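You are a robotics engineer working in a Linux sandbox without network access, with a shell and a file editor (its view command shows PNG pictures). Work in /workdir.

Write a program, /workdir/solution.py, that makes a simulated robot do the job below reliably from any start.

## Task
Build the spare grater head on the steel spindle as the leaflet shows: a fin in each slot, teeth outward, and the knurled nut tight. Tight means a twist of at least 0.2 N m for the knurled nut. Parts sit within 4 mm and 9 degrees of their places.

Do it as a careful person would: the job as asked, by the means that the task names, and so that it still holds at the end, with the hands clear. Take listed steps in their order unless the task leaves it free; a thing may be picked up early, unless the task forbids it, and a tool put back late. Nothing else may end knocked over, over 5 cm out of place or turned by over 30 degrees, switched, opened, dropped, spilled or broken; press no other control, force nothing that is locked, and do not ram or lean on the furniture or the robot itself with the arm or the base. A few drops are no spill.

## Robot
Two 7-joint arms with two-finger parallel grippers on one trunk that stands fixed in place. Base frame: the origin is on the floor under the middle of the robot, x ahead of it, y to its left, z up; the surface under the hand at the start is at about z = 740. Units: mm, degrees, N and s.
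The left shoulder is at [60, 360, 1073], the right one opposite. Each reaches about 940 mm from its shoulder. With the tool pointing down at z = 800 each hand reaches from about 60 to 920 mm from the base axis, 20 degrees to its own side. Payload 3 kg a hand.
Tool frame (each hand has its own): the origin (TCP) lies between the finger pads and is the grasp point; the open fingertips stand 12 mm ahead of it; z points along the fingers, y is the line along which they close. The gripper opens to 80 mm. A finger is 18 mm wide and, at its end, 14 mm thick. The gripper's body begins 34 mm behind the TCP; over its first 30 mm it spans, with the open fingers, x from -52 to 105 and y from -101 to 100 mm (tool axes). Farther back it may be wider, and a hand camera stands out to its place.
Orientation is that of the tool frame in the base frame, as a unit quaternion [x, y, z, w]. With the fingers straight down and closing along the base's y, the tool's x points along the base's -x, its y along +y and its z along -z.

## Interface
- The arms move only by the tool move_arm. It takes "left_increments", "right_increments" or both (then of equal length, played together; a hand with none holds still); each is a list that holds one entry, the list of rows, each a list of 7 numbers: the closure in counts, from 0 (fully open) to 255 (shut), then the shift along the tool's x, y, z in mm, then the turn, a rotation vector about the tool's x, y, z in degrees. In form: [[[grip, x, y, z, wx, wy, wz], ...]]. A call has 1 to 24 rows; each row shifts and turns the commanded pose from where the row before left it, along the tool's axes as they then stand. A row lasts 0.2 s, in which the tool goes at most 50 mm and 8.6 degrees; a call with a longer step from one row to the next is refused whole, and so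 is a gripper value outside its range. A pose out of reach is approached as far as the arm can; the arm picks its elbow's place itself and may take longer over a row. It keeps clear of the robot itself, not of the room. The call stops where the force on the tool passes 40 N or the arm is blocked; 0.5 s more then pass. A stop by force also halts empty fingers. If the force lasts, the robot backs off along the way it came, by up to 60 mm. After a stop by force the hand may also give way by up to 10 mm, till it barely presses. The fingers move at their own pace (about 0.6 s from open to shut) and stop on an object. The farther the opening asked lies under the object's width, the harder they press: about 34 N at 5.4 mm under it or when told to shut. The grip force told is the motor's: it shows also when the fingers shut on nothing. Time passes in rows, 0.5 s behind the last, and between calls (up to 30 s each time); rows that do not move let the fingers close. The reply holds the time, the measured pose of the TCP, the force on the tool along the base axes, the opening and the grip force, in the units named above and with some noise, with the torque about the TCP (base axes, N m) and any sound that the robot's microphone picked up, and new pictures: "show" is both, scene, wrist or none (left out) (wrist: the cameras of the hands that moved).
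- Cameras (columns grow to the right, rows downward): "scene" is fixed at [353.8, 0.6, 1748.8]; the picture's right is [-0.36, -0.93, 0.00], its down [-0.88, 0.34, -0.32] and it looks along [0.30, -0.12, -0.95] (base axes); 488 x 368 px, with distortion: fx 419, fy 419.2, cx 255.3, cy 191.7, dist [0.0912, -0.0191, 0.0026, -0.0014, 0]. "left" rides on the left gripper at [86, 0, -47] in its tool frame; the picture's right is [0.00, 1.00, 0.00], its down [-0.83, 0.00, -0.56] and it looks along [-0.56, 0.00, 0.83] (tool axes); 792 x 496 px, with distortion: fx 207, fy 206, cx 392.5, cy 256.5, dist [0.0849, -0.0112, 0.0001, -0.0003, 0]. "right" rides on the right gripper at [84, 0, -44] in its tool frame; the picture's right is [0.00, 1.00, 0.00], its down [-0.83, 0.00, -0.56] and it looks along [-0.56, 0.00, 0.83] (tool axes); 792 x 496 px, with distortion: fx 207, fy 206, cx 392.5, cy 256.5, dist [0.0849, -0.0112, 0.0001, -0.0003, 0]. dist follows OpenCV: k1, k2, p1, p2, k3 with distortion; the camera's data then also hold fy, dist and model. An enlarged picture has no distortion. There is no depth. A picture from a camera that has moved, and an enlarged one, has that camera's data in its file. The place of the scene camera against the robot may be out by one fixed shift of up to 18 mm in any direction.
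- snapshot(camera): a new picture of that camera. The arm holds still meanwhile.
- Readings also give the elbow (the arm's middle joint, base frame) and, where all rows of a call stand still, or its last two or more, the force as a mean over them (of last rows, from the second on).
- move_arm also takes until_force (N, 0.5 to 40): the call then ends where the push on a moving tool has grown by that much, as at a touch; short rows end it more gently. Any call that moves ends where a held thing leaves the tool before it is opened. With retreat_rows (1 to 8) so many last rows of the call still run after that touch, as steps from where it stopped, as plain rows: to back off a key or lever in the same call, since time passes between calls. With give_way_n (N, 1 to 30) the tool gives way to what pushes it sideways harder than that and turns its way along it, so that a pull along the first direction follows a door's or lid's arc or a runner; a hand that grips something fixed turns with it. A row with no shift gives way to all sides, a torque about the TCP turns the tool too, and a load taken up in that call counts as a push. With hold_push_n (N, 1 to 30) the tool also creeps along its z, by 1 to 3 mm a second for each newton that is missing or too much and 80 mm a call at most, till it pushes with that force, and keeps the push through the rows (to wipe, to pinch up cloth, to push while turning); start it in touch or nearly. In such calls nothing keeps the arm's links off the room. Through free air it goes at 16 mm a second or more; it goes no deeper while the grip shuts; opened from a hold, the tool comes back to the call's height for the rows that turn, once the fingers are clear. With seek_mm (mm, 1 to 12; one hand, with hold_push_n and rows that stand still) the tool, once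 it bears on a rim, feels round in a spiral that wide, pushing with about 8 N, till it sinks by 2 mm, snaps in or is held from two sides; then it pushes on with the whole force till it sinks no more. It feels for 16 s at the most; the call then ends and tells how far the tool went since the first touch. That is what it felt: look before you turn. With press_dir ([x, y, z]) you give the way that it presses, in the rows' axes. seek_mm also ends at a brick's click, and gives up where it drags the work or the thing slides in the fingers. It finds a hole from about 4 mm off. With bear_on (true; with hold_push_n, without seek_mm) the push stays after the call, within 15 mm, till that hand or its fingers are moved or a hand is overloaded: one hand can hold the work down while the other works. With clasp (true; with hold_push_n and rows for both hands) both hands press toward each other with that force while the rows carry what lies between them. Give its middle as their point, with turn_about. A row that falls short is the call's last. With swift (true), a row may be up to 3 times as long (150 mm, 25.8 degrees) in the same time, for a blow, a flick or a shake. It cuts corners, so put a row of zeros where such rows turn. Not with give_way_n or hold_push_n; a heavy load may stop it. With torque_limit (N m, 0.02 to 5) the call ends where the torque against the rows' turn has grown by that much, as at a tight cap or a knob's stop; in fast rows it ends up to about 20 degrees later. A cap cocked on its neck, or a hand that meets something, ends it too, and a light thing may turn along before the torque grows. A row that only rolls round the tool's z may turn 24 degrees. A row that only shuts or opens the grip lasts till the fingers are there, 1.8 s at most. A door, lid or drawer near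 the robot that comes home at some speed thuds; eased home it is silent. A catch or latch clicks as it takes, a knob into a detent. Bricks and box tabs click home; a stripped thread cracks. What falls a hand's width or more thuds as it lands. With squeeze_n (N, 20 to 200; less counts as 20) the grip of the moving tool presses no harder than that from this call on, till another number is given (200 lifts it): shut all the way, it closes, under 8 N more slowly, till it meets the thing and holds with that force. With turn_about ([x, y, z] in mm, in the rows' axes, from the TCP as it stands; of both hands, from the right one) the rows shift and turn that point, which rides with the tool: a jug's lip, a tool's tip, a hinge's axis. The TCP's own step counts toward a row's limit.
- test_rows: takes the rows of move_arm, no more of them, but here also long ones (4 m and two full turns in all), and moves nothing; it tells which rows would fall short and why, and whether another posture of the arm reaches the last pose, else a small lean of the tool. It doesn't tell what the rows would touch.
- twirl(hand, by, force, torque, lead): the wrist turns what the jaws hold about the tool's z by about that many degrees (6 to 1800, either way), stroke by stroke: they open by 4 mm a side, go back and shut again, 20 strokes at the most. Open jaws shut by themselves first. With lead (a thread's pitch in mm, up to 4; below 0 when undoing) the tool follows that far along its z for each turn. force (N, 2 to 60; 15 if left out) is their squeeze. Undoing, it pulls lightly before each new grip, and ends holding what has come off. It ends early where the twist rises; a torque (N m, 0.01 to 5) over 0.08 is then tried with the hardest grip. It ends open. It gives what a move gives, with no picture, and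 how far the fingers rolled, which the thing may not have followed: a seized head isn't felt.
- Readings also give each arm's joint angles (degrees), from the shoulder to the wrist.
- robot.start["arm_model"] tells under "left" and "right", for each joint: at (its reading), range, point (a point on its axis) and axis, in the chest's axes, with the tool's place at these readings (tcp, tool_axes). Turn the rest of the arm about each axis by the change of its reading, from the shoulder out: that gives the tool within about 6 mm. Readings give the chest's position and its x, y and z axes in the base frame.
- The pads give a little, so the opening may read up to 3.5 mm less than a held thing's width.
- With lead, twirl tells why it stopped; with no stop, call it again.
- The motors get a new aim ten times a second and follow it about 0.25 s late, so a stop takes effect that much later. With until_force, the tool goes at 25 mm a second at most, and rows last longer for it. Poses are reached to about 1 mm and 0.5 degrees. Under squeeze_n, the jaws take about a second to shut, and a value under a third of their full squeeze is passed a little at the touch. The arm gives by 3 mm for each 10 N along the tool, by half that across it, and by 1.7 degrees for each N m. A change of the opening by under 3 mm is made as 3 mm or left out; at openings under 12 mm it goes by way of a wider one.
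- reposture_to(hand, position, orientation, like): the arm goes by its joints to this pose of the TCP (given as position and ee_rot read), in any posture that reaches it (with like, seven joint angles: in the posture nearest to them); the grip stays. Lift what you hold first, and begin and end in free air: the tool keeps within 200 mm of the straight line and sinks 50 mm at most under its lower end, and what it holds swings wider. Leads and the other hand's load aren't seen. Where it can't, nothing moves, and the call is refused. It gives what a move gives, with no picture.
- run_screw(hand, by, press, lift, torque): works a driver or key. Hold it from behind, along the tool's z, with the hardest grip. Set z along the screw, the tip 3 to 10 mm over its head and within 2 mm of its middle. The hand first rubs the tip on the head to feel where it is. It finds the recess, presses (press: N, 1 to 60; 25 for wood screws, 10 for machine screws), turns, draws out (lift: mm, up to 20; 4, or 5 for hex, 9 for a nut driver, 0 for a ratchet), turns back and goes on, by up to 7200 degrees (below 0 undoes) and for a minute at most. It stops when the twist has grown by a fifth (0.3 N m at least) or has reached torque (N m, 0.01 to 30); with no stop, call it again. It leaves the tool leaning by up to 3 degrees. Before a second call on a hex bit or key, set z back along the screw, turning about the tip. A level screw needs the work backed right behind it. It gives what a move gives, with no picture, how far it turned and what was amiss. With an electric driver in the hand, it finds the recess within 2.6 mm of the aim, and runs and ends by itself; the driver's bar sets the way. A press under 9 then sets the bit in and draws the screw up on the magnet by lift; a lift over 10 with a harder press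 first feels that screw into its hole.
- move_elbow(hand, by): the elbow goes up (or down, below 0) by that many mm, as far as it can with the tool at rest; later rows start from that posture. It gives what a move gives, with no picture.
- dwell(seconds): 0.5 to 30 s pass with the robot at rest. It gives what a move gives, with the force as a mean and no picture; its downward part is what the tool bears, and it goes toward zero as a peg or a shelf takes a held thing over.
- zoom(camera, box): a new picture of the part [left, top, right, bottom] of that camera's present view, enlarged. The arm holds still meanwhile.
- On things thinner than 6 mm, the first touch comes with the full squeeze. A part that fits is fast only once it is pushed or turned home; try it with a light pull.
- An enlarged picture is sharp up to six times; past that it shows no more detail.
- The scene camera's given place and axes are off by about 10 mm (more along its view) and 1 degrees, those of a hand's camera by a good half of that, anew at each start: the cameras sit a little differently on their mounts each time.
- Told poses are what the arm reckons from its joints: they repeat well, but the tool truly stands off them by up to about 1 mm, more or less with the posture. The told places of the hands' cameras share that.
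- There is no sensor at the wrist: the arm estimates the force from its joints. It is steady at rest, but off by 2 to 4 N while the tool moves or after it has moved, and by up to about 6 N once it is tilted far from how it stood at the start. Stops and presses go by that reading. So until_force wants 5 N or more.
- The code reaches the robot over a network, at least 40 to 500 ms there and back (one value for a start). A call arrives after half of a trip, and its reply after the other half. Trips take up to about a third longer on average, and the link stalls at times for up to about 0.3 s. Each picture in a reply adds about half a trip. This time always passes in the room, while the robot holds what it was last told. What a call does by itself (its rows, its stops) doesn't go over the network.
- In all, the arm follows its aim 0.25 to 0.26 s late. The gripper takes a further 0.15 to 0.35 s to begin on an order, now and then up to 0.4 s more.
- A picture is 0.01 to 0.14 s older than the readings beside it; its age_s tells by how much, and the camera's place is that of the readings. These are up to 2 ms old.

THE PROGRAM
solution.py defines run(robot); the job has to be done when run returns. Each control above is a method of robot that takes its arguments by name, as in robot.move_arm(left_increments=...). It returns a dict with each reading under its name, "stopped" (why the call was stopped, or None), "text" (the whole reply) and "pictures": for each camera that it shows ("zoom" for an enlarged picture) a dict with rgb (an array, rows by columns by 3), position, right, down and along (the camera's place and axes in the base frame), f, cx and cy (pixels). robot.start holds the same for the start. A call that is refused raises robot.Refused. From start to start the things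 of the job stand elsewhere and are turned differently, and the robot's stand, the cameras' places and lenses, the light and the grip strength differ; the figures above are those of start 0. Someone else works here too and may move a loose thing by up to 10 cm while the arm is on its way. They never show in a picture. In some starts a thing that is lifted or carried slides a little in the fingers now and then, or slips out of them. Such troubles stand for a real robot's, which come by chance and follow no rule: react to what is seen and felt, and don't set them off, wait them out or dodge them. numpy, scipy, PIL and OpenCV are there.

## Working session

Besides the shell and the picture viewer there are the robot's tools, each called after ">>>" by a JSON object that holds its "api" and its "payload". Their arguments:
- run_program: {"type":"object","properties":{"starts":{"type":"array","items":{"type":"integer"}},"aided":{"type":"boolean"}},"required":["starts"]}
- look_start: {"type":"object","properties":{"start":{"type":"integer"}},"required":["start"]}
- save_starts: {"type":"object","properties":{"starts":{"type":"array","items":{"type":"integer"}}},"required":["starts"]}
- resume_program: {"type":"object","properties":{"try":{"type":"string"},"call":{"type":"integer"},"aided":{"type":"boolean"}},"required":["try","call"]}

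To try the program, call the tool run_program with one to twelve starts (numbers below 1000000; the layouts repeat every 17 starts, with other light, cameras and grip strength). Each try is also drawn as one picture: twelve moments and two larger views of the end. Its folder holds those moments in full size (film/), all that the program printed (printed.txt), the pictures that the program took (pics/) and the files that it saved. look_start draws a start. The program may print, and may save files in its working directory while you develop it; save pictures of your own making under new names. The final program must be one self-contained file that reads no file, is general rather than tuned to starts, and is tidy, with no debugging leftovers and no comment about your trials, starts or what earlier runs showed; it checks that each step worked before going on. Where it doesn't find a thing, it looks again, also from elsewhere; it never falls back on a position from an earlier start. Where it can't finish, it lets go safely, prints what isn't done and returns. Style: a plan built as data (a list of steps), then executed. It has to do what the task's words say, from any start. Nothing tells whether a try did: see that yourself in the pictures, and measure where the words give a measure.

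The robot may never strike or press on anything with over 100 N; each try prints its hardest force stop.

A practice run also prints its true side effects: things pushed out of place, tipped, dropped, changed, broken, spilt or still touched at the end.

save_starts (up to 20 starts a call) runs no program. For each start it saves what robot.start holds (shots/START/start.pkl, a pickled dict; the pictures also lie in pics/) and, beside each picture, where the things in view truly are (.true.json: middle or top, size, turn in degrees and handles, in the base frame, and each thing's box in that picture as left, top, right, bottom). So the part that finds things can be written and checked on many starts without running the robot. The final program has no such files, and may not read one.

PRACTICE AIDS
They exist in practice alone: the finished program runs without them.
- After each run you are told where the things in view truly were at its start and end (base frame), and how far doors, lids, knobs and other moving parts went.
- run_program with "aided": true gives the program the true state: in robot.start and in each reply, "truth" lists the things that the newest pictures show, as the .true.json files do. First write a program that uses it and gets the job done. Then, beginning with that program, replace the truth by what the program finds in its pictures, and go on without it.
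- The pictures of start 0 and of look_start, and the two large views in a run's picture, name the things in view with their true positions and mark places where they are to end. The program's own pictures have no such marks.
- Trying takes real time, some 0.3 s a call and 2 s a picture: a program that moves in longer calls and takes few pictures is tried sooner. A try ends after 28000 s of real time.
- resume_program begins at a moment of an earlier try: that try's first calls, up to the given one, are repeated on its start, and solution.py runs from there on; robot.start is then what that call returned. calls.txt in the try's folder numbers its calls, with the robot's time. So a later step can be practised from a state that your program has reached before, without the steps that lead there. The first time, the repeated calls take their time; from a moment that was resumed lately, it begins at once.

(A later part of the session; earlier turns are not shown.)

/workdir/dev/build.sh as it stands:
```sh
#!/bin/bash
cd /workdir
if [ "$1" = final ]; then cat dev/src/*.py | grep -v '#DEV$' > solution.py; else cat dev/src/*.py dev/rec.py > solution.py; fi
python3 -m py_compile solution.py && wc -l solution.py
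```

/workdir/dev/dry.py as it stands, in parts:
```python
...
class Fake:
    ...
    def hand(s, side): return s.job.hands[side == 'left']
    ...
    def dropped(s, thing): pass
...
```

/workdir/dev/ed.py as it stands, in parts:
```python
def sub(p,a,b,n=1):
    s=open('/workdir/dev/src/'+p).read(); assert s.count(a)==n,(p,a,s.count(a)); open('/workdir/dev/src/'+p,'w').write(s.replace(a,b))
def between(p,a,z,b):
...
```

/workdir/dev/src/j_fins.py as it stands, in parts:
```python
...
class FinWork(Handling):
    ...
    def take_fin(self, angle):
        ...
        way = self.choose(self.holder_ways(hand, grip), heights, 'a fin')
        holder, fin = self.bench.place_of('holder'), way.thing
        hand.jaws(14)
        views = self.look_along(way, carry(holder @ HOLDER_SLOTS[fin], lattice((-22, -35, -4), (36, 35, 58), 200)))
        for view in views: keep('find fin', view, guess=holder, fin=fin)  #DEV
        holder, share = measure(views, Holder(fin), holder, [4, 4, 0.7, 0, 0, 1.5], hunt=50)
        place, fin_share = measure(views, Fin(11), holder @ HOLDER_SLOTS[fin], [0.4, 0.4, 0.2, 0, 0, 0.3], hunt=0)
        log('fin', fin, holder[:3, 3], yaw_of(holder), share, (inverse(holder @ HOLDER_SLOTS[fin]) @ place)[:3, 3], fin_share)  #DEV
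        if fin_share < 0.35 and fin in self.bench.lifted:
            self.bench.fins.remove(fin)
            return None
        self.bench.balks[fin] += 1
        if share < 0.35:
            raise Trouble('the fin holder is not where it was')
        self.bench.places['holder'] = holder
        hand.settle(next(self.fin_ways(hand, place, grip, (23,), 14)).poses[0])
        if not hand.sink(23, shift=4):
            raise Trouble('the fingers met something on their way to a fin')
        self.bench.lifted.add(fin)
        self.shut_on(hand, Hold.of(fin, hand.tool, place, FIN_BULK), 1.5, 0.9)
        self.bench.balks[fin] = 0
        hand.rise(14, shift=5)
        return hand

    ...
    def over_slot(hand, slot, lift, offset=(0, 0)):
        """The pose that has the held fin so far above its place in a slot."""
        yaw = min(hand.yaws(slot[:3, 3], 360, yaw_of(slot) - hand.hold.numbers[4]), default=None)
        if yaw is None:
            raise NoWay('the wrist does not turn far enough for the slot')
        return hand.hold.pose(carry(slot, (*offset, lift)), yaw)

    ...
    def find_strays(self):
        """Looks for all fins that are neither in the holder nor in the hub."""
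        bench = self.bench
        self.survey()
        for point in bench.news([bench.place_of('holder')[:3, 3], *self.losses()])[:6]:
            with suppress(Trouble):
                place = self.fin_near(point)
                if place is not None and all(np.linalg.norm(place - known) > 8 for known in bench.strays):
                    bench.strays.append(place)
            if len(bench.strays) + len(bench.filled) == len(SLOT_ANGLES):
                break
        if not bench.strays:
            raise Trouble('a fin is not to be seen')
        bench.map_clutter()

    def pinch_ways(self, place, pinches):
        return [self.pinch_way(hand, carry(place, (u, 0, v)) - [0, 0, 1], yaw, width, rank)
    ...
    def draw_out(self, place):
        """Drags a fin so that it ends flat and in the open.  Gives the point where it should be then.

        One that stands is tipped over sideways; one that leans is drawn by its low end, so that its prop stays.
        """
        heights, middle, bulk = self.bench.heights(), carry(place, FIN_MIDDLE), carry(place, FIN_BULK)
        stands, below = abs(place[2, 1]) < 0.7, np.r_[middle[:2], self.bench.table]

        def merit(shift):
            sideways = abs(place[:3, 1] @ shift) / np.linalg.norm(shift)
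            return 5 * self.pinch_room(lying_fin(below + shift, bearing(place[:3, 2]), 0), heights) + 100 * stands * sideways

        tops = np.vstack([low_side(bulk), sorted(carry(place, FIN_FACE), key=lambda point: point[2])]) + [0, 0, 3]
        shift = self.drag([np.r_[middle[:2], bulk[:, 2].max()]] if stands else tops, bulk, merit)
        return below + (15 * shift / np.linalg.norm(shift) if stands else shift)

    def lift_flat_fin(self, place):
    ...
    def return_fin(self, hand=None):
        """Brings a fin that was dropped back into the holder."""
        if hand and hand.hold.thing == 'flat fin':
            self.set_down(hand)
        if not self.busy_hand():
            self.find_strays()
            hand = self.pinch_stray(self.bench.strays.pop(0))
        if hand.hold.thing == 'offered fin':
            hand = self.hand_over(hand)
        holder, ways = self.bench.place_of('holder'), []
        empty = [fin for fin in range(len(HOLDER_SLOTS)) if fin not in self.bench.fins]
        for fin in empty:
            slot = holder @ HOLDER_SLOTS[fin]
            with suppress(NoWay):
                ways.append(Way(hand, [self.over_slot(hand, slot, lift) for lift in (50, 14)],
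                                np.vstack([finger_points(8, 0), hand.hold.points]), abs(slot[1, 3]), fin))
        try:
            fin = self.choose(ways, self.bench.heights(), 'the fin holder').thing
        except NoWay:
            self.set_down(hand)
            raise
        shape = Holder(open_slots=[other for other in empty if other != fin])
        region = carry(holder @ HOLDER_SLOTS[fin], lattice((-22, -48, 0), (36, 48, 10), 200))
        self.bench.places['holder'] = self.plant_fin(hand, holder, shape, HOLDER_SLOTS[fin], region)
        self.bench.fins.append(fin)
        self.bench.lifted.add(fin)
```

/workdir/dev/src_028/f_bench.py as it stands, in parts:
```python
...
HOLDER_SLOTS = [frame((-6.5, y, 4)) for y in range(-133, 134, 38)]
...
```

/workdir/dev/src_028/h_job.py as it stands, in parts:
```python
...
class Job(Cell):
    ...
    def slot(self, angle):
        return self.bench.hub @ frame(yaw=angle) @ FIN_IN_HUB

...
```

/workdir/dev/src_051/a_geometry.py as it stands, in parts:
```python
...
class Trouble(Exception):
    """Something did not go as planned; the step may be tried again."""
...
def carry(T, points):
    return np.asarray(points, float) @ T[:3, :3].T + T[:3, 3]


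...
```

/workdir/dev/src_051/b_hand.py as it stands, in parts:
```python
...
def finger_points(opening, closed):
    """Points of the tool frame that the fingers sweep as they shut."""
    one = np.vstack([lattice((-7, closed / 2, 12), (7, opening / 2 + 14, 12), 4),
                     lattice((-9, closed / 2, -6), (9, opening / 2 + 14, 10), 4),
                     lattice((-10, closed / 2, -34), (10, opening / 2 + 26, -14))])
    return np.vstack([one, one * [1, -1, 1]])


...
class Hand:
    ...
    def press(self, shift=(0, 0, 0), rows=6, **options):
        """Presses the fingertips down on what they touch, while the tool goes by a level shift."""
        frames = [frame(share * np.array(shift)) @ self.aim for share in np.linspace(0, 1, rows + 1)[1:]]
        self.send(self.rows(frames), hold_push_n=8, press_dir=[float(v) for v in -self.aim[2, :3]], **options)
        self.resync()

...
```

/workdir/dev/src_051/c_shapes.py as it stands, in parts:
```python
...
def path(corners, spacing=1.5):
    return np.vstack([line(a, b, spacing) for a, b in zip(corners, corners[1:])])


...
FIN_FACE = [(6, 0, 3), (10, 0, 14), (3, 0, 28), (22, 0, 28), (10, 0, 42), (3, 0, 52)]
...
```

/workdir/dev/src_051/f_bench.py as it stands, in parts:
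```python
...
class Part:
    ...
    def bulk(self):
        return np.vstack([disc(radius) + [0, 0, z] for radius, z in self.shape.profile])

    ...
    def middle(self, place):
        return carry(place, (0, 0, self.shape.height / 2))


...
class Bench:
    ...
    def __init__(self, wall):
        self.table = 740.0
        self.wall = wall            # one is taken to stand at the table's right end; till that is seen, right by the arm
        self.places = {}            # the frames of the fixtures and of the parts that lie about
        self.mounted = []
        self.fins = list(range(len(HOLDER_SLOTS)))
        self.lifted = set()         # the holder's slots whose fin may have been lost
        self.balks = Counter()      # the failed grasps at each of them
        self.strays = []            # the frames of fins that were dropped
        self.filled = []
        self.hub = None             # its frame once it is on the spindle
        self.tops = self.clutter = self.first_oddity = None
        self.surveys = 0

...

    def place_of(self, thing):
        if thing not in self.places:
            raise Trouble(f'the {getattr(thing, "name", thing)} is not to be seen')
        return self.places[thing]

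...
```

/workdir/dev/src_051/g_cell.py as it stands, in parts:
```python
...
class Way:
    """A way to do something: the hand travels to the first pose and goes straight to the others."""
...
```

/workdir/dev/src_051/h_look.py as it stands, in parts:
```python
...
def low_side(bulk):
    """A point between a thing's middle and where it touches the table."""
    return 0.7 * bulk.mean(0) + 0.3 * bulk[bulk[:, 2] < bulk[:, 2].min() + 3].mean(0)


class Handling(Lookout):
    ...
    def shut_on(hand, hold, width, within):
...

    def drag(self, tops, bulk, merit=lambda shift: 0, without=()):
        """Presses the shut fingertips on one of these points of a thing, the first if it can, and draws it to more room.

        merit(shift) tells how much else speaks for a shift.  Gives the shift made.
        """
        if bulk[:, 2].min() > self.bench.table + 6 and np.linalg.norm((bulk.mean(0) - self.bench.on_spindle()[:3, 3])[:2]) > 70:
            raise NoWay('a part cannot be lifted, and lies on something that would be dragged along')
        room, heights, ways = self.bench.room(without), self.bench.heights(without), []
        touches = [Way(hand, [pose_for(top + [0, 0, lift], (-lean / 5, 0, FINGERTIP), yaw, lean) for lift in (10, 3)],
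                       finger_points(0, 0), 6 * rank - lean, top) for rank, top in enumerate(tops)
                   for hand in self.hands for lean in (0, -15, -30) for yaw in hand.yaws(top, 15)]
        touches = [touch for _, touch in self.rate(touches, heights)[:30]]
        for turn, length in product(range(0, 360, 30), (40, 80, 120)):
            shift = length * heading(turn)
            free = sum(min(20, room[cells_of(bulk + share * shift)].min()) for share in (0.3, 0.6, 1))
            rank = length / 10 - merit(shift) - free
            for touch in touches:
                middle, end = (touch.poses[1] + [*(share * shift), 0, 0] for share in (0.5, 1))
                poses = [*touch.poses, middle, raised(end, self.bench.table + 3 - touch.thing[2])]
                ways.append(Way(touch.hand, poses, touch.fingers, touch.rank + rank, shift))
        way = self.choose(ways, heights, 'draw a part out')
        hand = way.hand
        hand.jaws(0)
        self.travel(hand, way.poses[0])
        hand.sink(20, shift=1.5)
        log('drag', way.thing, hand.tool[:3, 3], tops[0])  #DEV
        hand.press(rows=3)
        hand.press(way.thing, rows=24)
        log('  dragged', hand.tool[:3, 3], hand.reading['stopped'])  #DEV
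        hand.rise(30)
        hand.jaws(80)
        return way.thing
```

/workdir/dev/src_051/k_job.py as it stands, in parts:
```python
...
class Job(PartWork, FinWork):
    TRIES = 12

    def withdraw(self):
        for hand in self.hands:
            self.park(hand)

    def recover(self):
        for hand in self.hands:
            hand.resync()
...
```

```bash
cd /workdir; export OMP_NUM_THREADS=1; cat > /tmp/e.py <<'EOF'
import sys; sys.path.insert(0,'/workdir/dev')
from ed import *
sub('f_bench.py',"""        self.lifted = set()         # the holder's slots whose fin may have been lost
        self.balks = Counter()      # the failed grasps at each of them
""","""        self.tried = set()          # the holder's slots whose fin may have been lost
        self.balks = Counter()      # the failed grasps at each of them
        self.doubts = []            # those of them that looked empty
""")
sub('f_bench.py',"""    def place_of(self, thing):
""","""    def count_in(self, fin):
        \"\"\"Takes it that a fin stands in this slot of the holder.\"\"\"
        self.fins.append(fin)
        self.tried.discard(fin)
        self.doubts = [other for other in self.doubts if other != fin]

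    def place_of(self, thing):
""")
sub('j_fins.py',"""        if fin_share < 0.35 and fin in self.bench.lifted:
            self.bench.fins.remove(fin)
            return None
""","""        if fin_share < 0.35 and fin in self.bench.tried:
            self.bench.fins.remove(fin)
            self.bench.doubts.append(fin)
            return None
        self.bench.tried.add(fin)
""")
sub('j_fins.py',"""        self.bench.lifted.add(fin)
        self.shut_on(""","""        self.shut_on(""")
sub('j_fins.py',"""        self.bench.fins.append(fin)
        self.bench.lifted.add(fin)
""","""        self.bench.count_in(fin)
""")
sub('j_fins.py',"""        \"\"\"Looks for all fins that are neither in the holder nor in the hub.\"\"\"
""","""        \"\"\"Looks for the fins that were dropped.  If none shows, a slot of the holder that looked empty gets another try.\"\"\"
""")
sub('j_fins.py',"""        if not bench.strays:
            raise Trouble('a fin is not to be seen')
""","""        if not bench.strays:
            if bench.doubts:
                bench.count_in(bench.doubts[0])
            raise Trouble('a fin is not to be seen')
""")
sub('j_fins.py',"""            slot = holder @ HOLDER_SLOTS[fin]
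            with suppress(NoWay):
                ways.append(Way(hand, [self.over_slot(hand, slot, lift) for lift in (50, 14)],
                                np.vstack([finger_points(8, 0), hand.hold.points]), abs(slot[1, 3]), fin))
""","""            slot = holder @ HOLDER_SLOTS[fin]
            rank = abs(slot[1, 3]) + 1000 * (fin in self.bench.doubts)
            with suppress(NoWay):
                ways.append(Way(hand, [self.over_slot(hand, slot, lift) for lift in (50, 14)],
                                np.vstack([finger_points(8, 0), hand.hold.points]), rank, fin))
""")
sub('j_fins.py',"""        tops = np.vstack([low_side(bulk), sorted(carry(place, FIN_FACE), key=lambda point: point[2])]) + [0, 0, 3]
        shift = self.drag([np.r_[middle[:2], bulk[:, 2].max()]] if stands else tops, bulk, merit)
        return below + (15 * shift / np.linalg.norm(shift) if stands else shift)
""","""        if stands:
            return below + 0.6 * self.drag([np.r_[middle[:2], bulk[:, 2].max()]], bulk, merit, lengths=(25,), rows=5)
        tops = np.vstack([low_side(bulk), sorted(carry(place, FIN_FACE), key=lambda point: point[2])]) + [0, 0, 3]
        return below + self.drag(tops, bulk, merit)
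""")
sub('h_look.py',"merit=lambda shift: 0, without=()):","merit=lambda shift: 0, without=(), lengths=(40, 80, 120), rows=24):")
sub('h_look.py',"product(range(0, 360, 30), (40, 80, 120))","product(range(0, 360, 30), lengths)")
sub('h_look.py',"hand.press(way.thing, rows=24)","hand.press(way.thing, rows)")
sub('k_job.py',"TRIES = 12","TRIES = 16")
EOF
python3 /tmp/e.py; grep -n "lifted" dev/src/*.py dev/*.py | cut -c1-140; sed -n 1,153p dev/src/g_cell.py | grep -n -A42 "def rate" | cut -c1-150
```

```text
dev/src/h_look.py:185:            raise NoWay('a part cannot be lifted, and lies on something that would be dragged along')
dev/final_052.py:865:        self.lifted = set()         # the holder's slots whose fin may have been lost
dev/final_052.py:1305:            raise NoWay('a part cannot be lifted, and lies on something that would be dragged along')
dev/final_052.py:1688:        if fin_share < 0.35 and fin in self.bench.lifted:
dev/final_052.py:1698:        self.bench.lifted.add(fin)
dev/final_052.py:1925:        self.bench.lifted.add(fin)
dev/x_drag.py:4:    job.bench.lifted = set(range(8)); job.hands[0].losses.append(np.array([605.3, -94.8, 950.9]))
dev/x_pinch.py:24:        log('  lifted', h, hand.opening, nearest_fin(robot, hand, c))
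dev/x_side.py:11:    hand.grip = 255; job.bench.lifted = {0, 3, 4, 5, 6, 7}
dev/x_weak.py:11:    hand.rise(30, shift=5); tell('lifted')
dev/x_weak.py:17:    hand.rise(30, shift=5); tell('lifted')
dev/x_weak.py:22:    hand.rise(5, shift=5); tell('lifted 5')
dev/x_weak.py:24:    hand.rise(25, shift=5); tell('lifted')
137:    def rate(self, ways, heights):
138-        """Those of these ways that are clear, each after its clearance, the best first."""
139-        rated = [(self.clearance(way, heights), way) for way in ways]
140-        return sorted((entry for entry in rated if entry[0]),
141-                      key=lambda entry: (-min(entry[0], 6), entry[1].rank, max(0.8, entry[1].strain) - entry[0] / 200))
142-
143-    def choose(self, ways, heights, what):
144-        """The best of these ways that is clear and that the arm can follow."""
145-        for _, way in self.rate(ways, heights)[:15]:
146-            self.park(self.other(way.hand))
147-            if way.hand.can_follow(self.route(way.hand, way.poses[0]) + way.poses[1:]):
148-                log('chose', what, way.hand.side, way.poses[-1], 'clear', _, 'strain', way.strain)  #DEV
149-                return way
150-            log('  rejected', way.hand.side, way.poses[-1], way.hand.verdict)  #DEV
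151-        raise NoWay(f'there is no clear way to {what}')
152-
153-
```

```bash
cd /workdir; export OMP_NUM_THREADS=1; dev/build.sh final; python3 dev/unused.py; python3 dev/dry.py runs/034_start27 2>&1 | tail -3; python3 dev/dry.py runs/034_start27 slip 2>&1 | tail -4 | cut -c1-200; diff dev/final_052.py solution.py | grep -c '^[<>]'; md5sum solution.py
```

```text
2013 solution.py
def run 2006
arg edges eye
undefined []
longest 130 over 130: 0 triple blank False
== take the hands away
The grater head is built.
calls 516 rows 1370 lifts 13 14 s
== screw the knurled nut tight
== take the hands away
The grater head is built.
calls 516 rows 1370 lifts 13 20 s
37
6462e260f1b7c86fd491742e92ce2abd  solution.py
```

>>> {"api": "run_program", "payload": {"starts": [80,93,94,95,96,97,98,99,100,101,102,103], "aided": false}}

```text
start 80: the program ran to its end; ended at 1545 s after 1029 calls; force stops 0; side effects: none; picture: runs/054_start80/film.png
truly, at the start (base frame, mm): brass back plate middle [713.0, 46.0, 760.0], turned -14.0 degrees; slotted hub middle [395.0, -85.0, 747.0], turned 36.0 degrees; toothed fin middle [501.0, 38.0, 772.0], turned -179.0 degrees; toothed fin middle [502.0, 0.0, 772.0], turned -179.0 degrees; toothed fin middle [502.0, -38.0, 772.0], turned -179.0 degrees; toothed fin middle [503.0, -76.0, 772.0], turned -179.0 degrees; toothed fin middle [503.0, -114.0, 772.0], turned -179.0 degrees; toothed fin middle [504.0, -152.0, 772.0], turned -179.0 degrees; toothed fin middle [504.0, -190.0, 772.0], turned -179.0 degrees; toothed fin middle [505.0, -228.0, 772.0], turned -179.0 degrees; nose cap middle [381.0, -218.0, 749.0], turned 28.0 degrees; fibre washer middle [641.0, 64.0, 759.0], turned -14.0 degrees; knurled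 nut middle [651.0, -206.0, 750.0], turned 141.0 degrees; perforated sleeve middle [545.0, 235.0, 769.0], turned 0.0 degrees; steel spindle middle [635.0, -95.0, 825.0], turned -90.0 degrees; drain disc middle [675.0, 190.0, 755.0], turned 0.0 degrees
truly, at the end (base frame, mm): brass back plate middle [635.0, -95.0, 810.0], turned -167.0 degrees; slotted hub middle [635.0, -95.0, 819.0], turned -9.0 degrees; toothed fin middle [637.0, -72.0, 844.0], turned 81.0 degrees; toothed fin middle [650.0, -113.0, 844.0], turned -54.0 degrees; toothed fin middle [617.0, -110.0, 844.0], turned -144.0 degrees; toothed fin middle [623.0, -75.0, 844.0], turned 126.0 degrees; toothed fin middle [653.0, -82.0, 844.0], turned 36.0 degrees; toothed fin middle [630.0, -118.0, 844.0], turned -99.0 degrees; toothed fin middle [612.0, -92.0, 844.0], turned 171.0 degrees; toothed fin middle [658.0, -97.0, 844.0], turned -9.0 degrees; nose cap middle [635.0, -95.0, 877.0], turned 132.0 degrees; fibre washer middle [635.0, -95.0, 887.0], turned -38.0 degrees; knurled nut middle [635.0, -95.0, 898.0], turned -136.0 degrees; head leaflet middle [806.0, -300.0, 873.0], turned -89.0 degrees; steel cup middle [505.0, 345.0, 757.0], turned 0.0 degrees; perforated sleeve middle [545.0, 235.0, 769.0], turned 0.0 degrees
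Could not put a fin in the slot at 315 degrees: the fin does not go into its slot.
Could not put on the red washer: what the left hand held has slipped out.
Could not screw the knurled nut tight: what the right hand held has slipped out.
Could not screw the knurled nut tight: the knurled nut is not where it was.
The grater head is built.

start 93: the program ran to its end; ended at 1407 s after 804 calls; force stops 0; side effects: none; picture: runs/054_start93/film.png
truly, at the start (base frame, mm): brass back plate middle [760.0, 43.0, 760.0], turned -19.0 degrees; slotted hub middle [541.0, -273.0, 747.0], turned -91.0 degrees; toothed fin middle [534.0, 116.0, 772.0], turned 176.0 degrees; toothed fin middle [531.0, 78.0, 772.0], turned 176.0 degrees; toothed fin middle [528.0, 40.0, 772.0], turned 176.0 degrees; toothed fin middle [525.0, 2.0, 772.0], turned 176.0 degrees; toothed fin middle [522.0, -35.0, 772.0], turned 176.0 degrees; toothed fin middle [520.0, -73.0, 772.0], turned 176.0 degrees; toothed fin middle [517.0, -111.0, 772.0], turned 176.0 degrees; toothed fin middle [514.0, -149.0, 772.0], turned 176.0 degrees; nose cap middle [634.0, -272.0, 749.0], turned -139.0 degrees; fibre washer middle [689.0, 67.0, 759.0], turned -19.0 degrees; knurled nut middle [760.0, -147.0, 750.0], turned 18.0 degrees; perforated sleeve middle [595.0, 235.0, 769.0], turned 0.0 degrees; steel spindle middle [685.0, -95.0, 825.0], turned -90.0 degrees; steel cup middle [555.0, 345.0, 757.0], turned 0.0 degrees
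truly, at the end (base frame, mm): brass back plate middle [685.0, -95.0, 810.0], turned -67.0 degrees; slotted hub middle [685.0, -95.0, 819.0], turned -101.0 degrees; toothed fin middle [687.0, -72.0, 844.0], turned 79.0 degrees; toothed fin middle [700.0, -113.0, 844.0], turned -56.0 degrees; toothed fin middle [665.0, -107.0, 844.0], turned -146.0 degrees; toothed fin middle [672.0, -76.0, 844.0], turned 124.0 degrees; toothed fin middle [703.0, -82.0, 844.0], turned 34.0 degrees; toothed fin middle [681.0, -118.0, 844.0], turned -101.0 degrees; toothed fin middle [663.0, -89.0, 844.0], turned 169.0 degrees; toothed fin middle [707.0, -99.0, 844.0], turned -11.0 degrees; nose cap middle [685.0, -95.0, 877.0], turned 60.0 degrees; fibre washer middle [685.0, -95.0, 887.0], turned -136.0 degrees; knurled nut middle [685.0, -95.0, 898.0], turned -147.0 degrees; steel cup middle [555.0, 345.0, 757.0], turned 0.0 degrees; perforated sleeve middle [595.0, 235.0, 769.0], turned 0.0 degrees; steel spindle middle [685.0, -95.0, 825.0], turned -96.0 degrees
Could not put a fin in the slot at 90 degrees: the fin does not go into its slot.
The grater head is built.

start 94: the program ran to its end; ended at 1304 s after 786 calls; force stops 0; side effects: none; picture: runs/054_start94/film.png
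truly, at the start (base frame, mm): brass back plate middle [862.0, 104.0, 760.0], turned -11.0 degrees; slotted hub middle [564.0, -212.0, 747.0], turned -70.0 degrees; toothed fin middle [704.0, 15.0, 772.0], turned 167.0 degrees; toothed fin middle [695.0, -22.0, 772.0], turned 167.0 degrees; toothed fin middle [686.0, -59.0, 772.0], turned 167.0 degrees; toothed fin middle [678.0, -96.0, 772.0], turned 167.0 degrees; toothed fin middle [669.0, -133.0, 772.0], turned 167.0 degrees; toothed fin middle [661.0, -170.0, 772.0], turned 167.0 degrees; toothed fin middle [652.0, -207.0, 772.0], turned 167.0 degrees; toothed fin middle [644.0, -244.0, 772.0], turned 167.0 degrees; nose cap middle [850.0, -280.0, 749.0], turned -51.0 degrees; fibre washer middle [788.0, 118.0, 759.0], turned -11.0 degrees; knurled nut middle [840.0, -166.0, 750.0], turned -159.0 degrees; perforated sleeve middle [695.0, 285.0, 769.0], turned 0.0 degrees; steel spindle middle [785.0, -45.0, 825.0], turned -90.0 degrees; washer rest middle [828.0, 110.0, 749.0], turned -101.0 degrees
truly, at the end (base frame, mm): brass back plate middle [785.0, -45.0, 810.0], turned -6.0 degrees; slotted hub middle [785.0, -45.0, 819.0], turned 79.0 degrees; toothed fin middle [799.0, -63.0, 844.0], turned -56.0 degrees; toothed fin middle [766.0, -58.0, 844.0], turned -146.0 degrees; toothed fin middle [773.0, -25.0, 844.0], turned 124.0 degrees; toothed fin middle [803.0, -31.0, 844.0], turned 34.0 degrees; toothed fin middle [782.0, -68.0, 844.0], turned -101.0 degrees; toothed fin middle [763.0, -39.0, 844.0], turned 169.0 degrees; toothed fin middle [790.0, -23.0, 844.0], turned 79.0 degrees; toothed fin middle [808.0, -47.0, 844.0], turned -11.0 degrees; nose cap middle [785.0, -45.0, 877.0], turned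 -47.0 degrees; fibre washer middle [785.0, -45.0, 887.0], turned -33.0 degrees; knurled nut middle [785.0, -45.0, 898.0], turned -2.0 degrees; steel cup middle [655.0, 395.0, 757.0], turned 0.0 degrees; perforated sleeve middle [695.0, 285.0, 769.0], turned 0.0 degrees; fin holder middle [679.0, -119.0, 747.0], turned -103.0 degrees
The grater head is built.

start 95: the program ran to its end; ended at 1056 s after 830 calls; force stops 0; side effects: none; picture: runs/054_start95/film.png
truly, at the start (base frame, mm): brass back plate middle [647.0, 137.0, 760.0], turned -1.0 degrees; slotted hub middle [623.0, -174.0, 747.0], turned 94.0 degrees; toothed fin middle [508.0, 51.0, 772.0], turned 177.0 degrees; toothed fin middle [505.0, 13.0, 772.0], turned 177.0 degrees; toothed fin middle [503.0, -25.0, 772.0], turned 177.0 degrees; toothed fin middle [501.0, -63.0, 772.0], turned 177.0 degrees; toothed fin middle [498.0, -101.0, 772.0], turned 177.0 degrees; toothed fin middle [496.0, -139.0, 772.0], turned 177.0 degrees; toothed fin middle [494.0, -177.0, 772.0], turned 177.0 degrees; toothed fin middle [492.0, -214.0, 772.0], turned 177.0 degrees; nose cap middle [394.0, 47.0, 749.0], turned -104.0 degrees; fibre washer middle [572.0, 138.0, 759.0], turned -1.0 degrees; knurled nut middle [579.0, 54.0, 750.0], turned 94.0 degrees; perforated sleeve middle [545.0, 285.0, 769.0], turned 0.0 degrees; washer rest middle [612.0, 137.0, 749.0], turned -91.0 degrees; steel spindle middle [635.0, -45.0, 825.0], turned -90.0 degrees
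truly, at the end (base frame, mm): brass back plate middle [635.0, -45.0, 810.0], turned -172.0 degrees; slotted hub middle [635.0, -45.0, 819.0], turned 85.0 degrees; toothed fin middle [636.0, -23.0, 844.0], turned 85.0 degrees; toothed fin middle [652.0, -62.0, 844.0], turned -50.0 degrees; toothed fin middle [617.0, -58.0, 844.0], turned -140.0 degrees; toothed fin middle [622.0, -27.0, 844.0], turned 130.0 degrees; toothed fin middle [652.0, -29.0, 844.0], turned 40.0 degrees; toothed fin middle [633.0, -68.0, 844.0], turned -95.0 degrees; toothed fin middle [613.0, -41.0, 844.0], turned 175.0 degrees; toothed fin middle [658.0, -47.0, 844.0], turned -5.0 degrees; nose cap middle [635.0, -45.0, 877.0], turned 115.0 degrees; fibre washer middle [635.0, -46.0, 887.0], turned -13.0 degrees; knurled nut middle [635.0, -45.0, 898.0], turned 159.0 degrees; perforated sleeve middle [545.0, 285.0, 769.0], turned 0.0 degrees; steel cup middle [505.0, 395.0, 757.0], turned 0.0 degrees; head leaflet middle [880.0, -237.0, 873.0], turned -89.0 degrees
Could not put on the slotted hub: what the right hand held has slipped out.
The grater head is built.

start 96: the program ran to its end; ended at 1244 s after 951 calls; force stops 0; side effects: none; picture: runs/054_start96/film.png
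truly, at the start (base frame, mm): brass back plate middle [624.0, 126.0, 760.0], turned 24.0 degrees; slotted hub middle [767.0, 67.0, 747.0], turned -98.0 degrees; toothed fin middle [547.0, -40.0, 772.0], turned -170.0 degrees; toothed fin middle [554.0, -77.0, 772.0], turned -170.0 degrees; toothed fin middle [561.0, -115.0, 772.0], turned -170.0 degrees; toothed fin middle [568.0, -152.0, 772.0], turned -170.0 degrees; toothed fin middle [574.0, -189.0, 772.0], turned -170.0 degrees; toothed fin middle [581.0, -227.0, 772.0], turned -170.0 degrees; toothed fin middle [588.0, -264.0, 772.0], turned -170.0 degrees; toothed fin middle [595.0, -302.0, 772.0], turned -170.0 degrees; nose cap middle [697.0, -162.0, 749.0], turned -12.0 degrees; fibre washer middle [556.0, 96.0, 759.0], turned 24.0 degrees; knurled nut middle [601.0, -369.0, 750.0], turned 163.0 degrees; washer rest middle [592.0, 112.0, 749.0], turned -66.0 degrees; perforated sleeve middle [595.0, 285.0, 769.0], turned 0.0 degrees; steel spindle middle [685.0, -45.0, 825.0], turned -90.0 degrees
truly, at the end (base frame, mm): brass back plate middle [685.0, -45.0, 810.0], turned -37.0 degrees; slotted hub middle [685.0, -45.0, 819.0], turned -97.0 degrees; toothed fin middle [686.0, -21.0, 844.0], turned 83.0 degrees; toothed fin middle [667.0, -58.0, 844.0], turned -143.0 degrees; toothed fin middle [671.0, -26.0, 844.0], turned 127.0 degrees; toothed fin middle [703.0, -30.0, 844.0], turned 39.0 degrees; toothed fin middle [700.0, -61.0, 844.0], turned -52.0 degrees; toothed fin middle [682.0, -67.0, 844.0], turned -98.0 degrees; toothed fin middle [662.0, -40.0, 844.0], turned 173.0 degrees; toothed fin middle [707.0, -47.0, 844.0], turned -7.0 degrees; nose cap middle [685.0, -45.0, 877.0], turned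 51.0 degrees; fibre washer middle [684.0, -45.0, 887.0], turned 46.0 degrees; knurled nut middle [685.0, -45.0, 898.0], turned -88.0 degrees; steel cup middle [555.0, 395.0, 757.0], turned 0.0 degrees; perforated sleeve middle [595.0, 285.0, 769.0], turned 0.0 degrees; fin holder middle [577.0, -170.0, 747.0], turned -80.0 degrees
Could not put a fin in the slot at 45 degrees: the fin does not go into its slot.
The grater head is built.

start 97: the program ran to its end; ended at 1610 s after 1113 calls; force stops 0; side effects: none; picture: runs/054_start97/film.png
truly, at the start (base frame, mm): brass back plate middle [713.0, 46.0, 760.0], turned -14.0 degrees; slotted hub middle [395.0, -85.0, 747.0], turned 36.0 degrees; toothed fin middle [501.0, 38.0, 772.0], turned -179.0 degrees; toothed fin middle [502.0, 0.0, 772.0], turned -179.0 degrees; toothed fin middle [502.0, -38.0, 772.0], turned -179.0 degrees; toothed fin middle [503.0, -76.0, 772.0], turned -179.0 degrees; toothed fin middle [503.0, -114.0, 772.0], turned -179.0 degrees; toothed fin middle [504.0, -152.0, 772.0], turned -179.0 degrees; toothed fin middle [504.0, -190.0, 772.0], turned -179.0 degrees; toothed fin middle [505.0, -228.0, 772.0], turned -179.0 degrees; nose cap middle [381.0, -218.0, 749.0], turned 28.0 degrees; fibre washer middle [641.0, 64.0, 759.0], turned -14.0 degrees; knurled nut middle [651.0, -206.0, 750.0], turned 141.0 degrees; perforated sleeve middle [545.0, 235.0, 769.0], turned 0.0 degrees; fin holder middle [510.0, -95.0, 747.0], turned -89.0 degrees; steel spindle middle [635.0, -95.0, 825.0], turned -90.0 degrees
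truly, at the end (base frame, mm): brass back plate middle [635.0, -95.0, 810.0], turned -160.0 degrees; slotted hub middle [635.0, -95.0, 819.0], turned -6.0 degrees; toothed fin middle [637.0, -72.0, 844.0], turned 84.0 degrees; toothed fin middle [618.0, -110.0, 844.0], turned -141.0 degrees; toothed fin middle [621.0, -78.0, 844.0], turned 129.0 degrees; toothed fin middle [653.0, -80.0, 844.0], turned 39.0 degrees; toothed fin middle [633.0, -118.0, 844.0], turned -96.0 degrees; toothed fin middle [613.0, -95.0, 844.0], turned 174.0 degrees; toothed fin middle [658.0, -95.0, 844.0], turned -6.0 degrees; toothed fin middle [649.0, -114.0, 844.0], turned -51.0 degrees; nose cap middle [635.0, -95.0, 877.0], turned -95.0 degrees; fibre washer middle [635.0, -95.0, 887.0], turned 130.0 degrees; knurled nut middle [635.0, -95.0, 898.0], turned 2.0 degrees; head leaflet middle [806.0, -300.0, 873.0], turned -89.0 degrees; steel cup middle [505.0, 345.0, 757.0], turned 0.0 degrees; perforated sleeve middle [545.0, 235.0, 769.0], turned 0.0 degrees
Could not put a fin in the slot at 0 degrees: what the right hand held has slipped out.
Could not put a fin in the slot at 315 degrees: what the left hand held has slipped out.
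Could not put on the nose cap: what the right hand held has slipped out.
Could not put on the nose cap: what the left hand held has slipped out.
The grater head is built.

start 98: the program ran to its end; ended at 1359 s after 764 calls; force stops 0; side effects: none; picture: runs/054_start98/film.png
truly, at the start (base frame, mm): brass back plate middle [697.0, 17.0, 760.0], turned 2.0 degrees; slotted hub middle [653.0, -267.0, 747.0], turned 150.0 degrees; toothed fin middle [485.0, -12.0, 772.0], turned 175.0 degrees; toothed fin middle [482.0, -50.0, 772.0], turned 175.0 degrees; toothed fin middle [479.0, -88.0, 772.0], turned 175.0 degrees; toothed fin middle [476.0, -126.0, 772.0], turned 175.0 degrees; toothed fin middle [473.0, -164.0, 772.0], turned 175.0 degrees; toothed fin middle [470.0, -202.0, 772.0], turned 175.0 degrees; toothed fin middle [467.0, -239.0, 772.0], turned 175.0 degrees; toothed fin middle [464.0, -277.0, 772.0], turned 175.0 degrees; nose cap middle [733.0, -142.0, 749.0], turned 122.0 degrees; fibre washer middle [622.0, 15.0, 759.0], turned 2.0 degrees; knurled nut middle [763.0, -61.0, 750.0], turned -20.0 degrees; perforated sleeve middle [545.0, 185.0, 769.0], turned 0.0 degrees; steel spindle middle [635.0, -145.0, 825.0], turned -90.0 degrees; drain disc middle [675.0, 140.0, 755.0], turned 0.0 degrees
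truly, at the end (base frame, mm): brass back plate middle [635.0, -145.0, 810.0], turned -148.0 degrees; slotted hub middle [635.0, -145.0, 819.0], turned -10.0 degrees; toothed fin middle [641.0, -122.0, 844.0], turned 80.0 degrees; toothed fin middle [650.0, -162.0, 844.0], turned -55.0 degrees; toothed fin middle [617.0, -160.0, 844.0], turned -145.0 degrees; toothed fin middle [623.0, -125.0, 844.0], turned 125.0 degrees; toothed fin middle [655.0, -133.0, 844.0], turned 35.0 degrees; toothed fin middle [633.0, -168.0, 844.0], turned -100.0 degrees; toothed fin middle [613.0, -139.0, 844.0], turned 170.0 degrees; toothed fin middle [658.0, -149.0, 844.0], turned -10.0 degrees; nose cap middle [635.0, -145.0, 877.0], turned -84.0 degrees; fibre washer middle [635.0, -146.0, 887.0], turned -46.0 degrees; knurled nut middle [635.0, -145.0, 898.0], turned -22.0 degrees; steel spindle middle [635.0, -145.0, 825.0], turned -96.0 degrees; steel cup middle [505.0, 295.0, 757.0], turned 0.0 degrees; perforated sleeve middle [545.0, 185.0, 769.0], turned 0.0 degrees
The grater head is built.

start 99: the program ran to its end; ended at 1031 s after 696 calls; force stops 0; side effects: none; picture: runs/054_start99/film.png
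truly, at the start (base frame, mm): brass back plate middle [749.0, 96.0, 760.0], turned -12.0 degrees; slotted hub middle [713.0, -170.0, 747.0], turned -41.0 degrees; toothed fin middle [575.0, 31.0, 772.0], turned 172.0 degrees; toothed fin middle [569.0, -7.0, 772.0], turned 172.0 degrees; toothed fin middle [564.0, -45.0, 772.0], turned 172.0 degrees; toothed fin middle [558.0, -82.0, 772.0], turned 172.0 degrees; toothed fin middle [552.0, -120.0, 772.0], turned 172.0 degrees; toothed fin middle [547.0, -157.0, 772.0], turned 172.0 degrees; toothed fin middle [541.0, -195.0, 772.0], turned 172.0 degrees; toothed fin middle [536.0, -233.0, 772.0], turned 172.0 degrees; nose cap middle [736.0, -294.0, 749.0], turned 160.0 degrees; fibre washer middle [676.0, 111.0, 759.0], turned -12.0 degrees; knurled nut middle [656.0, -306.0, 750.0], turned 106.0 degrees; perforated sleeve middle [595.0, 285.0, 769.0], turned 0.0 degrees; steel spindle middle [685.0, -45.0, 825.0], turned -90.0 degrees; washer rest middle [715.0, 103.0, 749.0], turned -102.0 degrees
truly, at the end (base frame, mm): brass back plate middle [685.0, -45.0, 810.0], turned -42.0 degrees; slotted hub middle [685.0, -45.0, 819.0], turned -97.0 degrees; toothed fin middle [687.0, -22.0, 844.0], turned 83.0 degrees; toothed fin middle [698.0, -64.0, 844.0], turned -52.0 degrees; toothed fin middle [665.0, -58.0, 844.0], turned -142.0 degrees; toothed fin middle [672.0, -26.0, 844.0], turned 128.0 degrees; toothed fin middle [701.0, -29.0, 844.0], turned 38.0 degrees; toothed fin middle [682.0, -68.0, 844.0], turned -97.0 degrees; toothed fin middle [662.0, -42.0, 844.0], turned 174.0 degrees; toothed fin middle [707.0, -48.0, 844.0], turned -7.0 degrees; nose cap middle [685.0, -45.0, 877.0], turned 124.0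 degrees; fibre washer middle [684.0, -45.0, 887.0], turned 147.0 degrees; knurled nut middle [685.0, -45.0, 898.0], turned -17.0 degrees; steel cup middle [555.0, 395.0, 757.0], turned 0.0 degrees; perforated sleeve middle [595.0, 285.0, 769.0], turned 0.0 degrees; steel spindle middle [685.0, -45.0, 825.0], turned -96.0 degrees
The grater head is built.

start 100: the program ran to its end; ended at 1486 s after 729 calls; force stops 0; side effects: none; picture: runs/054_start100/film.png
truly, at the start (base frame, mm): brass back plate middle [709.0, 110.0, 760.0], turned 18.0 degrees; slotted hub middle [666.0, -194.0, 747.0], turned -129.0 degrees; toothed fin middle [538.0, 104.0, 772.0], turned 176.0 degrees; toothed fin middle [535.0, 67.0, 772.0], turned 176.0 degrees; toothed fin middle [533.0, 29.0, 772.0], turned 176.0 degrees; toothed fin middle [530.0, -9.0, 772.0], turned 176.0 degrees; toothed fin middle [528.0, -47.0, 772.0], turned 176.0 degrees; toothed fin middle [525.0, -85.0, 772.0], turned 176.0 degrees; toothed fin middle [523.0, -123.0, 772.0], turned 176.0 degrees; toothed fin middle [520.0, -161.0, 772.0], turned 176.0 degrees; nose cap middle [565.0, -281.0, 749.0], turned -45.0 degrees; fibre washer middle [638.0, 86.0, 759.0], turned 18.0 degrees; knurled nut middle [709.0, -275.0, 750.0], turned 68.0 degrees; perforated sleeve middle [595.0, 285.0, 769.0], turned 0.0 degrees; washer rest middle [676.0, 99.0, 749.0], turned -72.0 degrees; steel cup middle [555.0, 395.0, 757.0], turned 0.0 degrees
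truly, at the end (base frame, mm): brass back plate middle [684.0, -45.0, 810.0], turned -28.0 degrees; slotted hub middle [685.0, -45.0, 819.0], turned -101.0 degrees; toothed fin middle [691.0, -23.0, 844.0], turned 79.0 degrees; toothed fin middle [698.0, -64.0, 844.0], turned -57.0 degrees; toothed fin middle [665.0, -56.0, 844.0], turned -146.0 degrees; toothed fin middle [674.0, -25.0, 844.0], turned 124.0 degrees; toothed fin middle [703.0, -30.0, 844.0], turned 34.0 degrees; toothed fin middle [679.0, -67.0, 844.0], turned -101.0 degrees; toothed fin middle [663.0, -39.0, 844.0], turned 169.0 degrees; toothed fin middle [708.0, -47.0, 844.0], turned -11.0 degrees; nose cap middle [686.0, -45.0, 877.0], turned 62.0 degrees; fibre washer middle [686.0, -45.0, 887.0], turned 118.0 degrees; knurled nut middle [685.0, -45.0, 898.0], turned 154.0 degrees; steel cup middle [555.0, 395.0, 757.0], turned 0.0 degrees; perforated sleeve middle [595.0, 285.0, 769.0], turned 0.0 degrees; steel spindle middle [685.0, -45.0, 825.0], turned -96.0 degrees
Could not put on the nose cap: what the right hand held has slipped out.
The grater head is built.

start 101: the program ran to its end; ended at 1188 s after 710 calls; force stops 0; side effects: none; picture: runs/054_start101/film.png
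truly, at the start (base frame, mm): brass back plate middle [831.0, 70.0, 760.0], turned -18.0 degrees; slotted hub middle [767.0, -222.0, 747.0], turned 175.0 degrees; toothed fin middle [658.0, 53.0, 772.0], turned 174.0 degrees; toothed fin middle [654.0, 15.0, 772.0], turned 174.0 degrees; toothed fin middle [650.0, -22.0, 772.0], turned 174.0 degrees; toothed fin middle [646.0, -60.0, 772.0], turned 174.0 degrees; toothed fin middle [642.0, -98.0, 772.0], turned 174.0 degrees; toothed fin middle [637.0, -136.0, 772.0], turned 174.0 degrees; toothed fin middle [633.0, -173.0, 772.0], turned 174.0 degrees; toothed fin middle [629.0, -211.0, 772.0], turned 174.0 degrees; nose cap middle [822.0, -146.0, 749.0], turned 66.0 degrees; fibre washer middle [760.0, 93.0, 759.0], turned -18.0 degrees; knurled nut middle [562.0, -97.0, 750.0], turned 38.0 degrees; perforated sleeve middle [695.0, 285.0, 769.0], turned 0.0 degrees; steel spindle middle [785.0, -45.0, 825.0], turned -90.0 degrees; fin holder middle [650.0, -80.0, 747.0], turned -96.0 degrees
truly, at the end (base frame, mm): brass back plate middle [785.0, -45.0, 810.0], turned 1.0 degrees; slotted hub middle [785.0, -45.0, 819.0], turned 84.0 degrees; toothed fin middle [798.0, -65.0, 844.0], turned -51.0 degrees; toothed fin middle [766.0, -58.0, 844.0], turned -141.0 degrees; toothed fin middle [772.0, -26.0, 844.0], turned 129.0 degrees; toothed fin middle [802.0, -29.0, 844.0], turned 39.0 degrees; toothed fin middle [781.0, -68.0, 844.0], turned -96.0 degrees; toothed fin middle [763.0, -43.0, 844.0], turned 174.0 degrees; toothed fin middle [786.0, -22.0, 844.0], turned 84.0 degrees; toothed fin middle [809.0, -46.0, 844.0], turned -6.0 degrees; nose cap middle [786.0, -45.0, 877.0], turned -69.0 degrees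; fibre washer middle [786.0, -45.0, 887.0], turned -38.0 degrees; knurled nut middle [785.0, -45.0, 898.0], turned -64.0 degrees; steel cup middle [655.0, 395.0, 757.0], turned 0.0 degrees; perforated sleeve middle [695.0, 285.0, 769.0], turned 0.0 degrees; fin holder middle [650.0, -82.0, 747.0], turned -96.0 degrees
The grater head is built.

start 102: the program ran to its end; ended at 1465 s after 790 calls; force stops 0; side effects: none; picture: runs/054_start102/film.png
truly, at the start (base frame, mm): brass back plate middle [775.0, 92.0, 760.0], turned 1.0 degrees; slotted hub middle [469.0, -91.0, 747.0], turned -175.0 degrees; toothed fin middle [596.0, 67.0, 772.0], turned 178.0 degrees; toothed fin middle [595.0, 29.0, 772.0], turned 178.0 degrees; toothed fin middle [593.0, -9.0, 772.0], turned 178.0 degrees; toothed fin middle [591.0, -47.0, 772.0], turned 178.0 degrees; toothed fin middle [590.0, -85.0, 772.0], turned 178.0 degrees; toothed fin middle [588.0, -123.0, 772.0], turned 178.0 degrees; toothed fin middle [587.0, -161.0, 772.0], turned 178.0 degrees; toothed fin middle [585.0, -199.0, 772.0], turned 178.0 degrees; nose cap middle [817.0, 2.0, 749.0], turned -125.0 degrees; fibre washer middle [700.0, 91.0, 759.0], turned 1.0 degrees; knurled nut middle [821.0, -291.0, 750.0], turned -31.0 degrees; perforated sleeve middle [645.0, 285.0, 769.0], turned 0.0 degrees; washer rest middle [740.0, 91.0, 749.0], turned -89.0 degrees; steel spindle middle [735.0, -45.0, 825.0], turned -90.0 degrees
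truly, at the end (base frame, mm): brass back plate middle [735.0, -45.0, 810.0], turned 86.0 degrees; slotted hub middle [735.0, -45.0, 819.0], turned -11.0 degrees; toothed fin middle [737.0, -22.0, 844.0], turned 79.0 degrees; toothed fin middle [748.0, -64.0, 844.0], turned -56.0 degrees; toothed fin middle [715.0, -56.0, 844.0], turned -146.0 degrees; toothed fin middle [722.0, -27.0, 844.0], turned 124.0 degrees; toothed fin middle [753.0, -30.0, 844.0], turned 34.0 degrees; toothed fin middle [731.0, -68.0, 844.0], turned -101.0 degrees; toothed fin middle [712.0, -41.0, 844.0], turned 169.0 degrees; toothed fin middle [757.0, -51.0, 844.0], turned -11.0 degrees; nose cap middle [735.0, -45.0, 877.0], turned 27.0 degrees; fibre washer middle [735.0, -45.0, 887.0], turned -18.0 degrees; knurled nut middle [735.0, -45.0, 898.0], turned 173.0 degrees; steel cup middle [605.0, 395.0, 757.0], turned 0.0 degrees; perforated sleeve middle [645.0, 285.0, 769.0], turned 0.0 degrees; steel spindle middle [735.0, -45.0, 825.0], turned -96.0 degrees
The grater head is built.

start 103: the program ran to its end; ended at 1159 s after 679 calls; force stops 0; side effects: none; picture: runs/054_start103/film.png
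truly, at the start (base frame, mm): brass back plate middle [606.0, 74.0, 760.0], turned 10.0 degrees; slotted hub middle [699.0, -168.0, 747.0], turned 116.0 degrees; toothed fin middle [528.0, -59.0, 772.0], turned 178.0 degrees; toothed fin middle [527.0, -97.0, 772.0], turned 178.0 degrees; toothed fin middle [526.0, -135.0, 772.0], turned 178.0 degrees; toothed fin middle [525.0, -173.0, 772.0], turned 178.0 degrees; toothed fin middle [524.0, -211.0, 772.0], turned 178.0 degrees; toothed fin middle [523.0, -249.0, 772.0], turned 178.0 degrees; toothed fin middle [522.0, -287.0, 772.0], turned 178.0 degrees; toothed fin middle [521.0, -325.0, 772.0], turned 178.0 degrees; nose cap middle [398.0, -33.0, 749.0], turned -46.0 degrees; fibre washer middle [532.0, 61.0, 759.0], turned 10.0 degrees; knurled nut middle [683.0, -246.0, 750.0], turned -114.0 degrees; perforated sleeve middle [545.0, 235.0, 769.0], turned 0.0 degrees; drain disc middle [675.0, 190.0, 755.0], turned 0.0 degrees; washer rest middle [571.0, 68.0, 749.0], turned -80.0 degrees
truly, at the end (base frame, mm): brass back plate middle [635.0, -96.0, 810.0], turned -162.0 degrees; slotted hub middle [635.0, -95.0, 819.0], turned -101.0 degrees; toothed fin middle [638.0, -72.0, 844.0], turned 79.0 degrees; toothed fin middle [646.0, -115.0, 844.0], turned -56.0 degrees; toothed fin middle [616.0, -108.0, 844.0], turned -146.0 degrees; toothed fin middle [621.0, -76.0, 844.0], turned 124.0 degrees; toothed fin middle [655.0, -84.0, 844.0], turned 34.0 degrees; toothed fin middle [629.0, -117.0, 844.0], turned -101.0 degrees; toothed fin middle [612.0, -91.0, 844.0], turned 169.0 degrees; toothed fin middle [657.0, -98.0, 844.0], turned -11.0 degrees; nose cap middle [635.0, -95.0, 877.0], turned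 132.0 degrees; fibre washer middle [635.0, -94.0, 887.0], turned 19.0 degrees; knurled nut middle [635.0, -95.0, 898.0], turned -79.0 degrees; steel cup middle [505.0, 345.0, 757.0], turned 0.0 degrees; perforated sleeve middle [545.0, 235.0, 769.0], turned 0.0 degrees; steel spindle middle [635.0, -95.0, 825.0], turned -96.0 degrees
The grater head is built.
```

```bash
cd /workdir; md5sum solution.py; cp solution.py dev/final_054.py; rm -rf dev/src_054; cp -r dev/src dev/src_054; ls runs | tail -13; ls runs/054_start97 runs/054_start97/film; grep -n -A32 "def screw_on" solution.py; grep -n "DEV\|open(\|pickle\|truth\|\blog(\|keep(" solution.py; head -22 solution.py
```

```text
6462e260f1b7c86fd491742e92ce2abd  solution.py
052_start93
054_start100
054_start101
054_start102
054_start103
054_start80
054_start93
054_start94
054_start95
054_start96
054_start97
054_start98
054_start99
runs/054_start97:
calls.txt
film
film.png
pics
printed.txt
solution.py

runs/054_start97/film:
00_0s.png
01_53s.png
02_103s.png
03_147s.png
04_234s.png
05_361s.png
06_549s.png
07_726s.png
08_896s.png
09_1048s.png
10_1292s.png
11_1610s.png
1612:    def screw_on(self, part):
1613-        if self.bench.is_on_spindle(part):
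1614-            hand = self.reach_round(part, [Grip(hand, 0) for hand in self.hands])
1615-        else:
1616-            hand = self.busy_hand() or self.fetch(part)
1617-            self.thread(hand)
1618-            hand.hold = None
1619-        for _ in range(16):
1620-            hand.reading = self.robot.twirl(hand=hand.side, by=1800, lead=1.0, torque=0.3, force=15)
1621-            self.tight = any(words in hand.reading['text'] for words in ('rose to the torque', 'too hard'))
1622-            if self.tight:
1623-                break
1624-        hand.resync()
1625-        hand.jaws(part.width + 14)
1626-        hand.rise(20, shift=10)
1627-
1628-    def is_seated(self, part):
1629-        """Sees whether a part lies on its seat.  Notes its place if it is on the spindle at all."""
1630-        view = self.look_down(part.shape.radius + 12, part.seat + part.shape.height + 8)
1631-        for height in np.arange(part.seat, min(part.seat + 30, TIP + 1), 5):
1632-            place, share = self.recognise([view], part, self.bench.on_spindle(height), [1, 1, 3], hunt=30)
1633-            above = place[2, 3] - self.bench.table - part.seat
1634-            if share > 0.5 and above > -4:
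1635-                self.bench.places[part] = place
1636-                return above < 4.5
1637-        return False
1638-
1639-    def is_on(self, part):
1640-        if not self.is_seated(part) or part is NUT and not self.tight:
1641-            return False
1642-        place = self.bench.places.pop(part)
1643-        self.bench.mounted.append(part)
1644-        if part is HUB:
642:# log(red / green) and log(blue / green), counted from the table's own
648:    logs = np.log(rgb.astype(np.float32) + 8)
705:        light = np.log(rgb.mean(-1) + 8)
"""Builds the spare grater head on the steel spindle, guided by the two hand cameras.

Lengths are in mm and angles in degrees.  A tool pose is [x, y, z, yaw, lean]: at yaw 0 the
camera is on the robot's side of the fingers, and a positive lean raises the camera.
"""
from collections import Counter
from contextlib import suppress
from copy import copy
from dataclasses import dataclass
from functools import cached_property
from itertools import product

import cv2
import numpy as np
from scipy.optimize import least_squares
from scipy.spatial.transform import Rotation


class Trouble(Exception):
    """Something did not go as planned; the step may be tried again."""
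```

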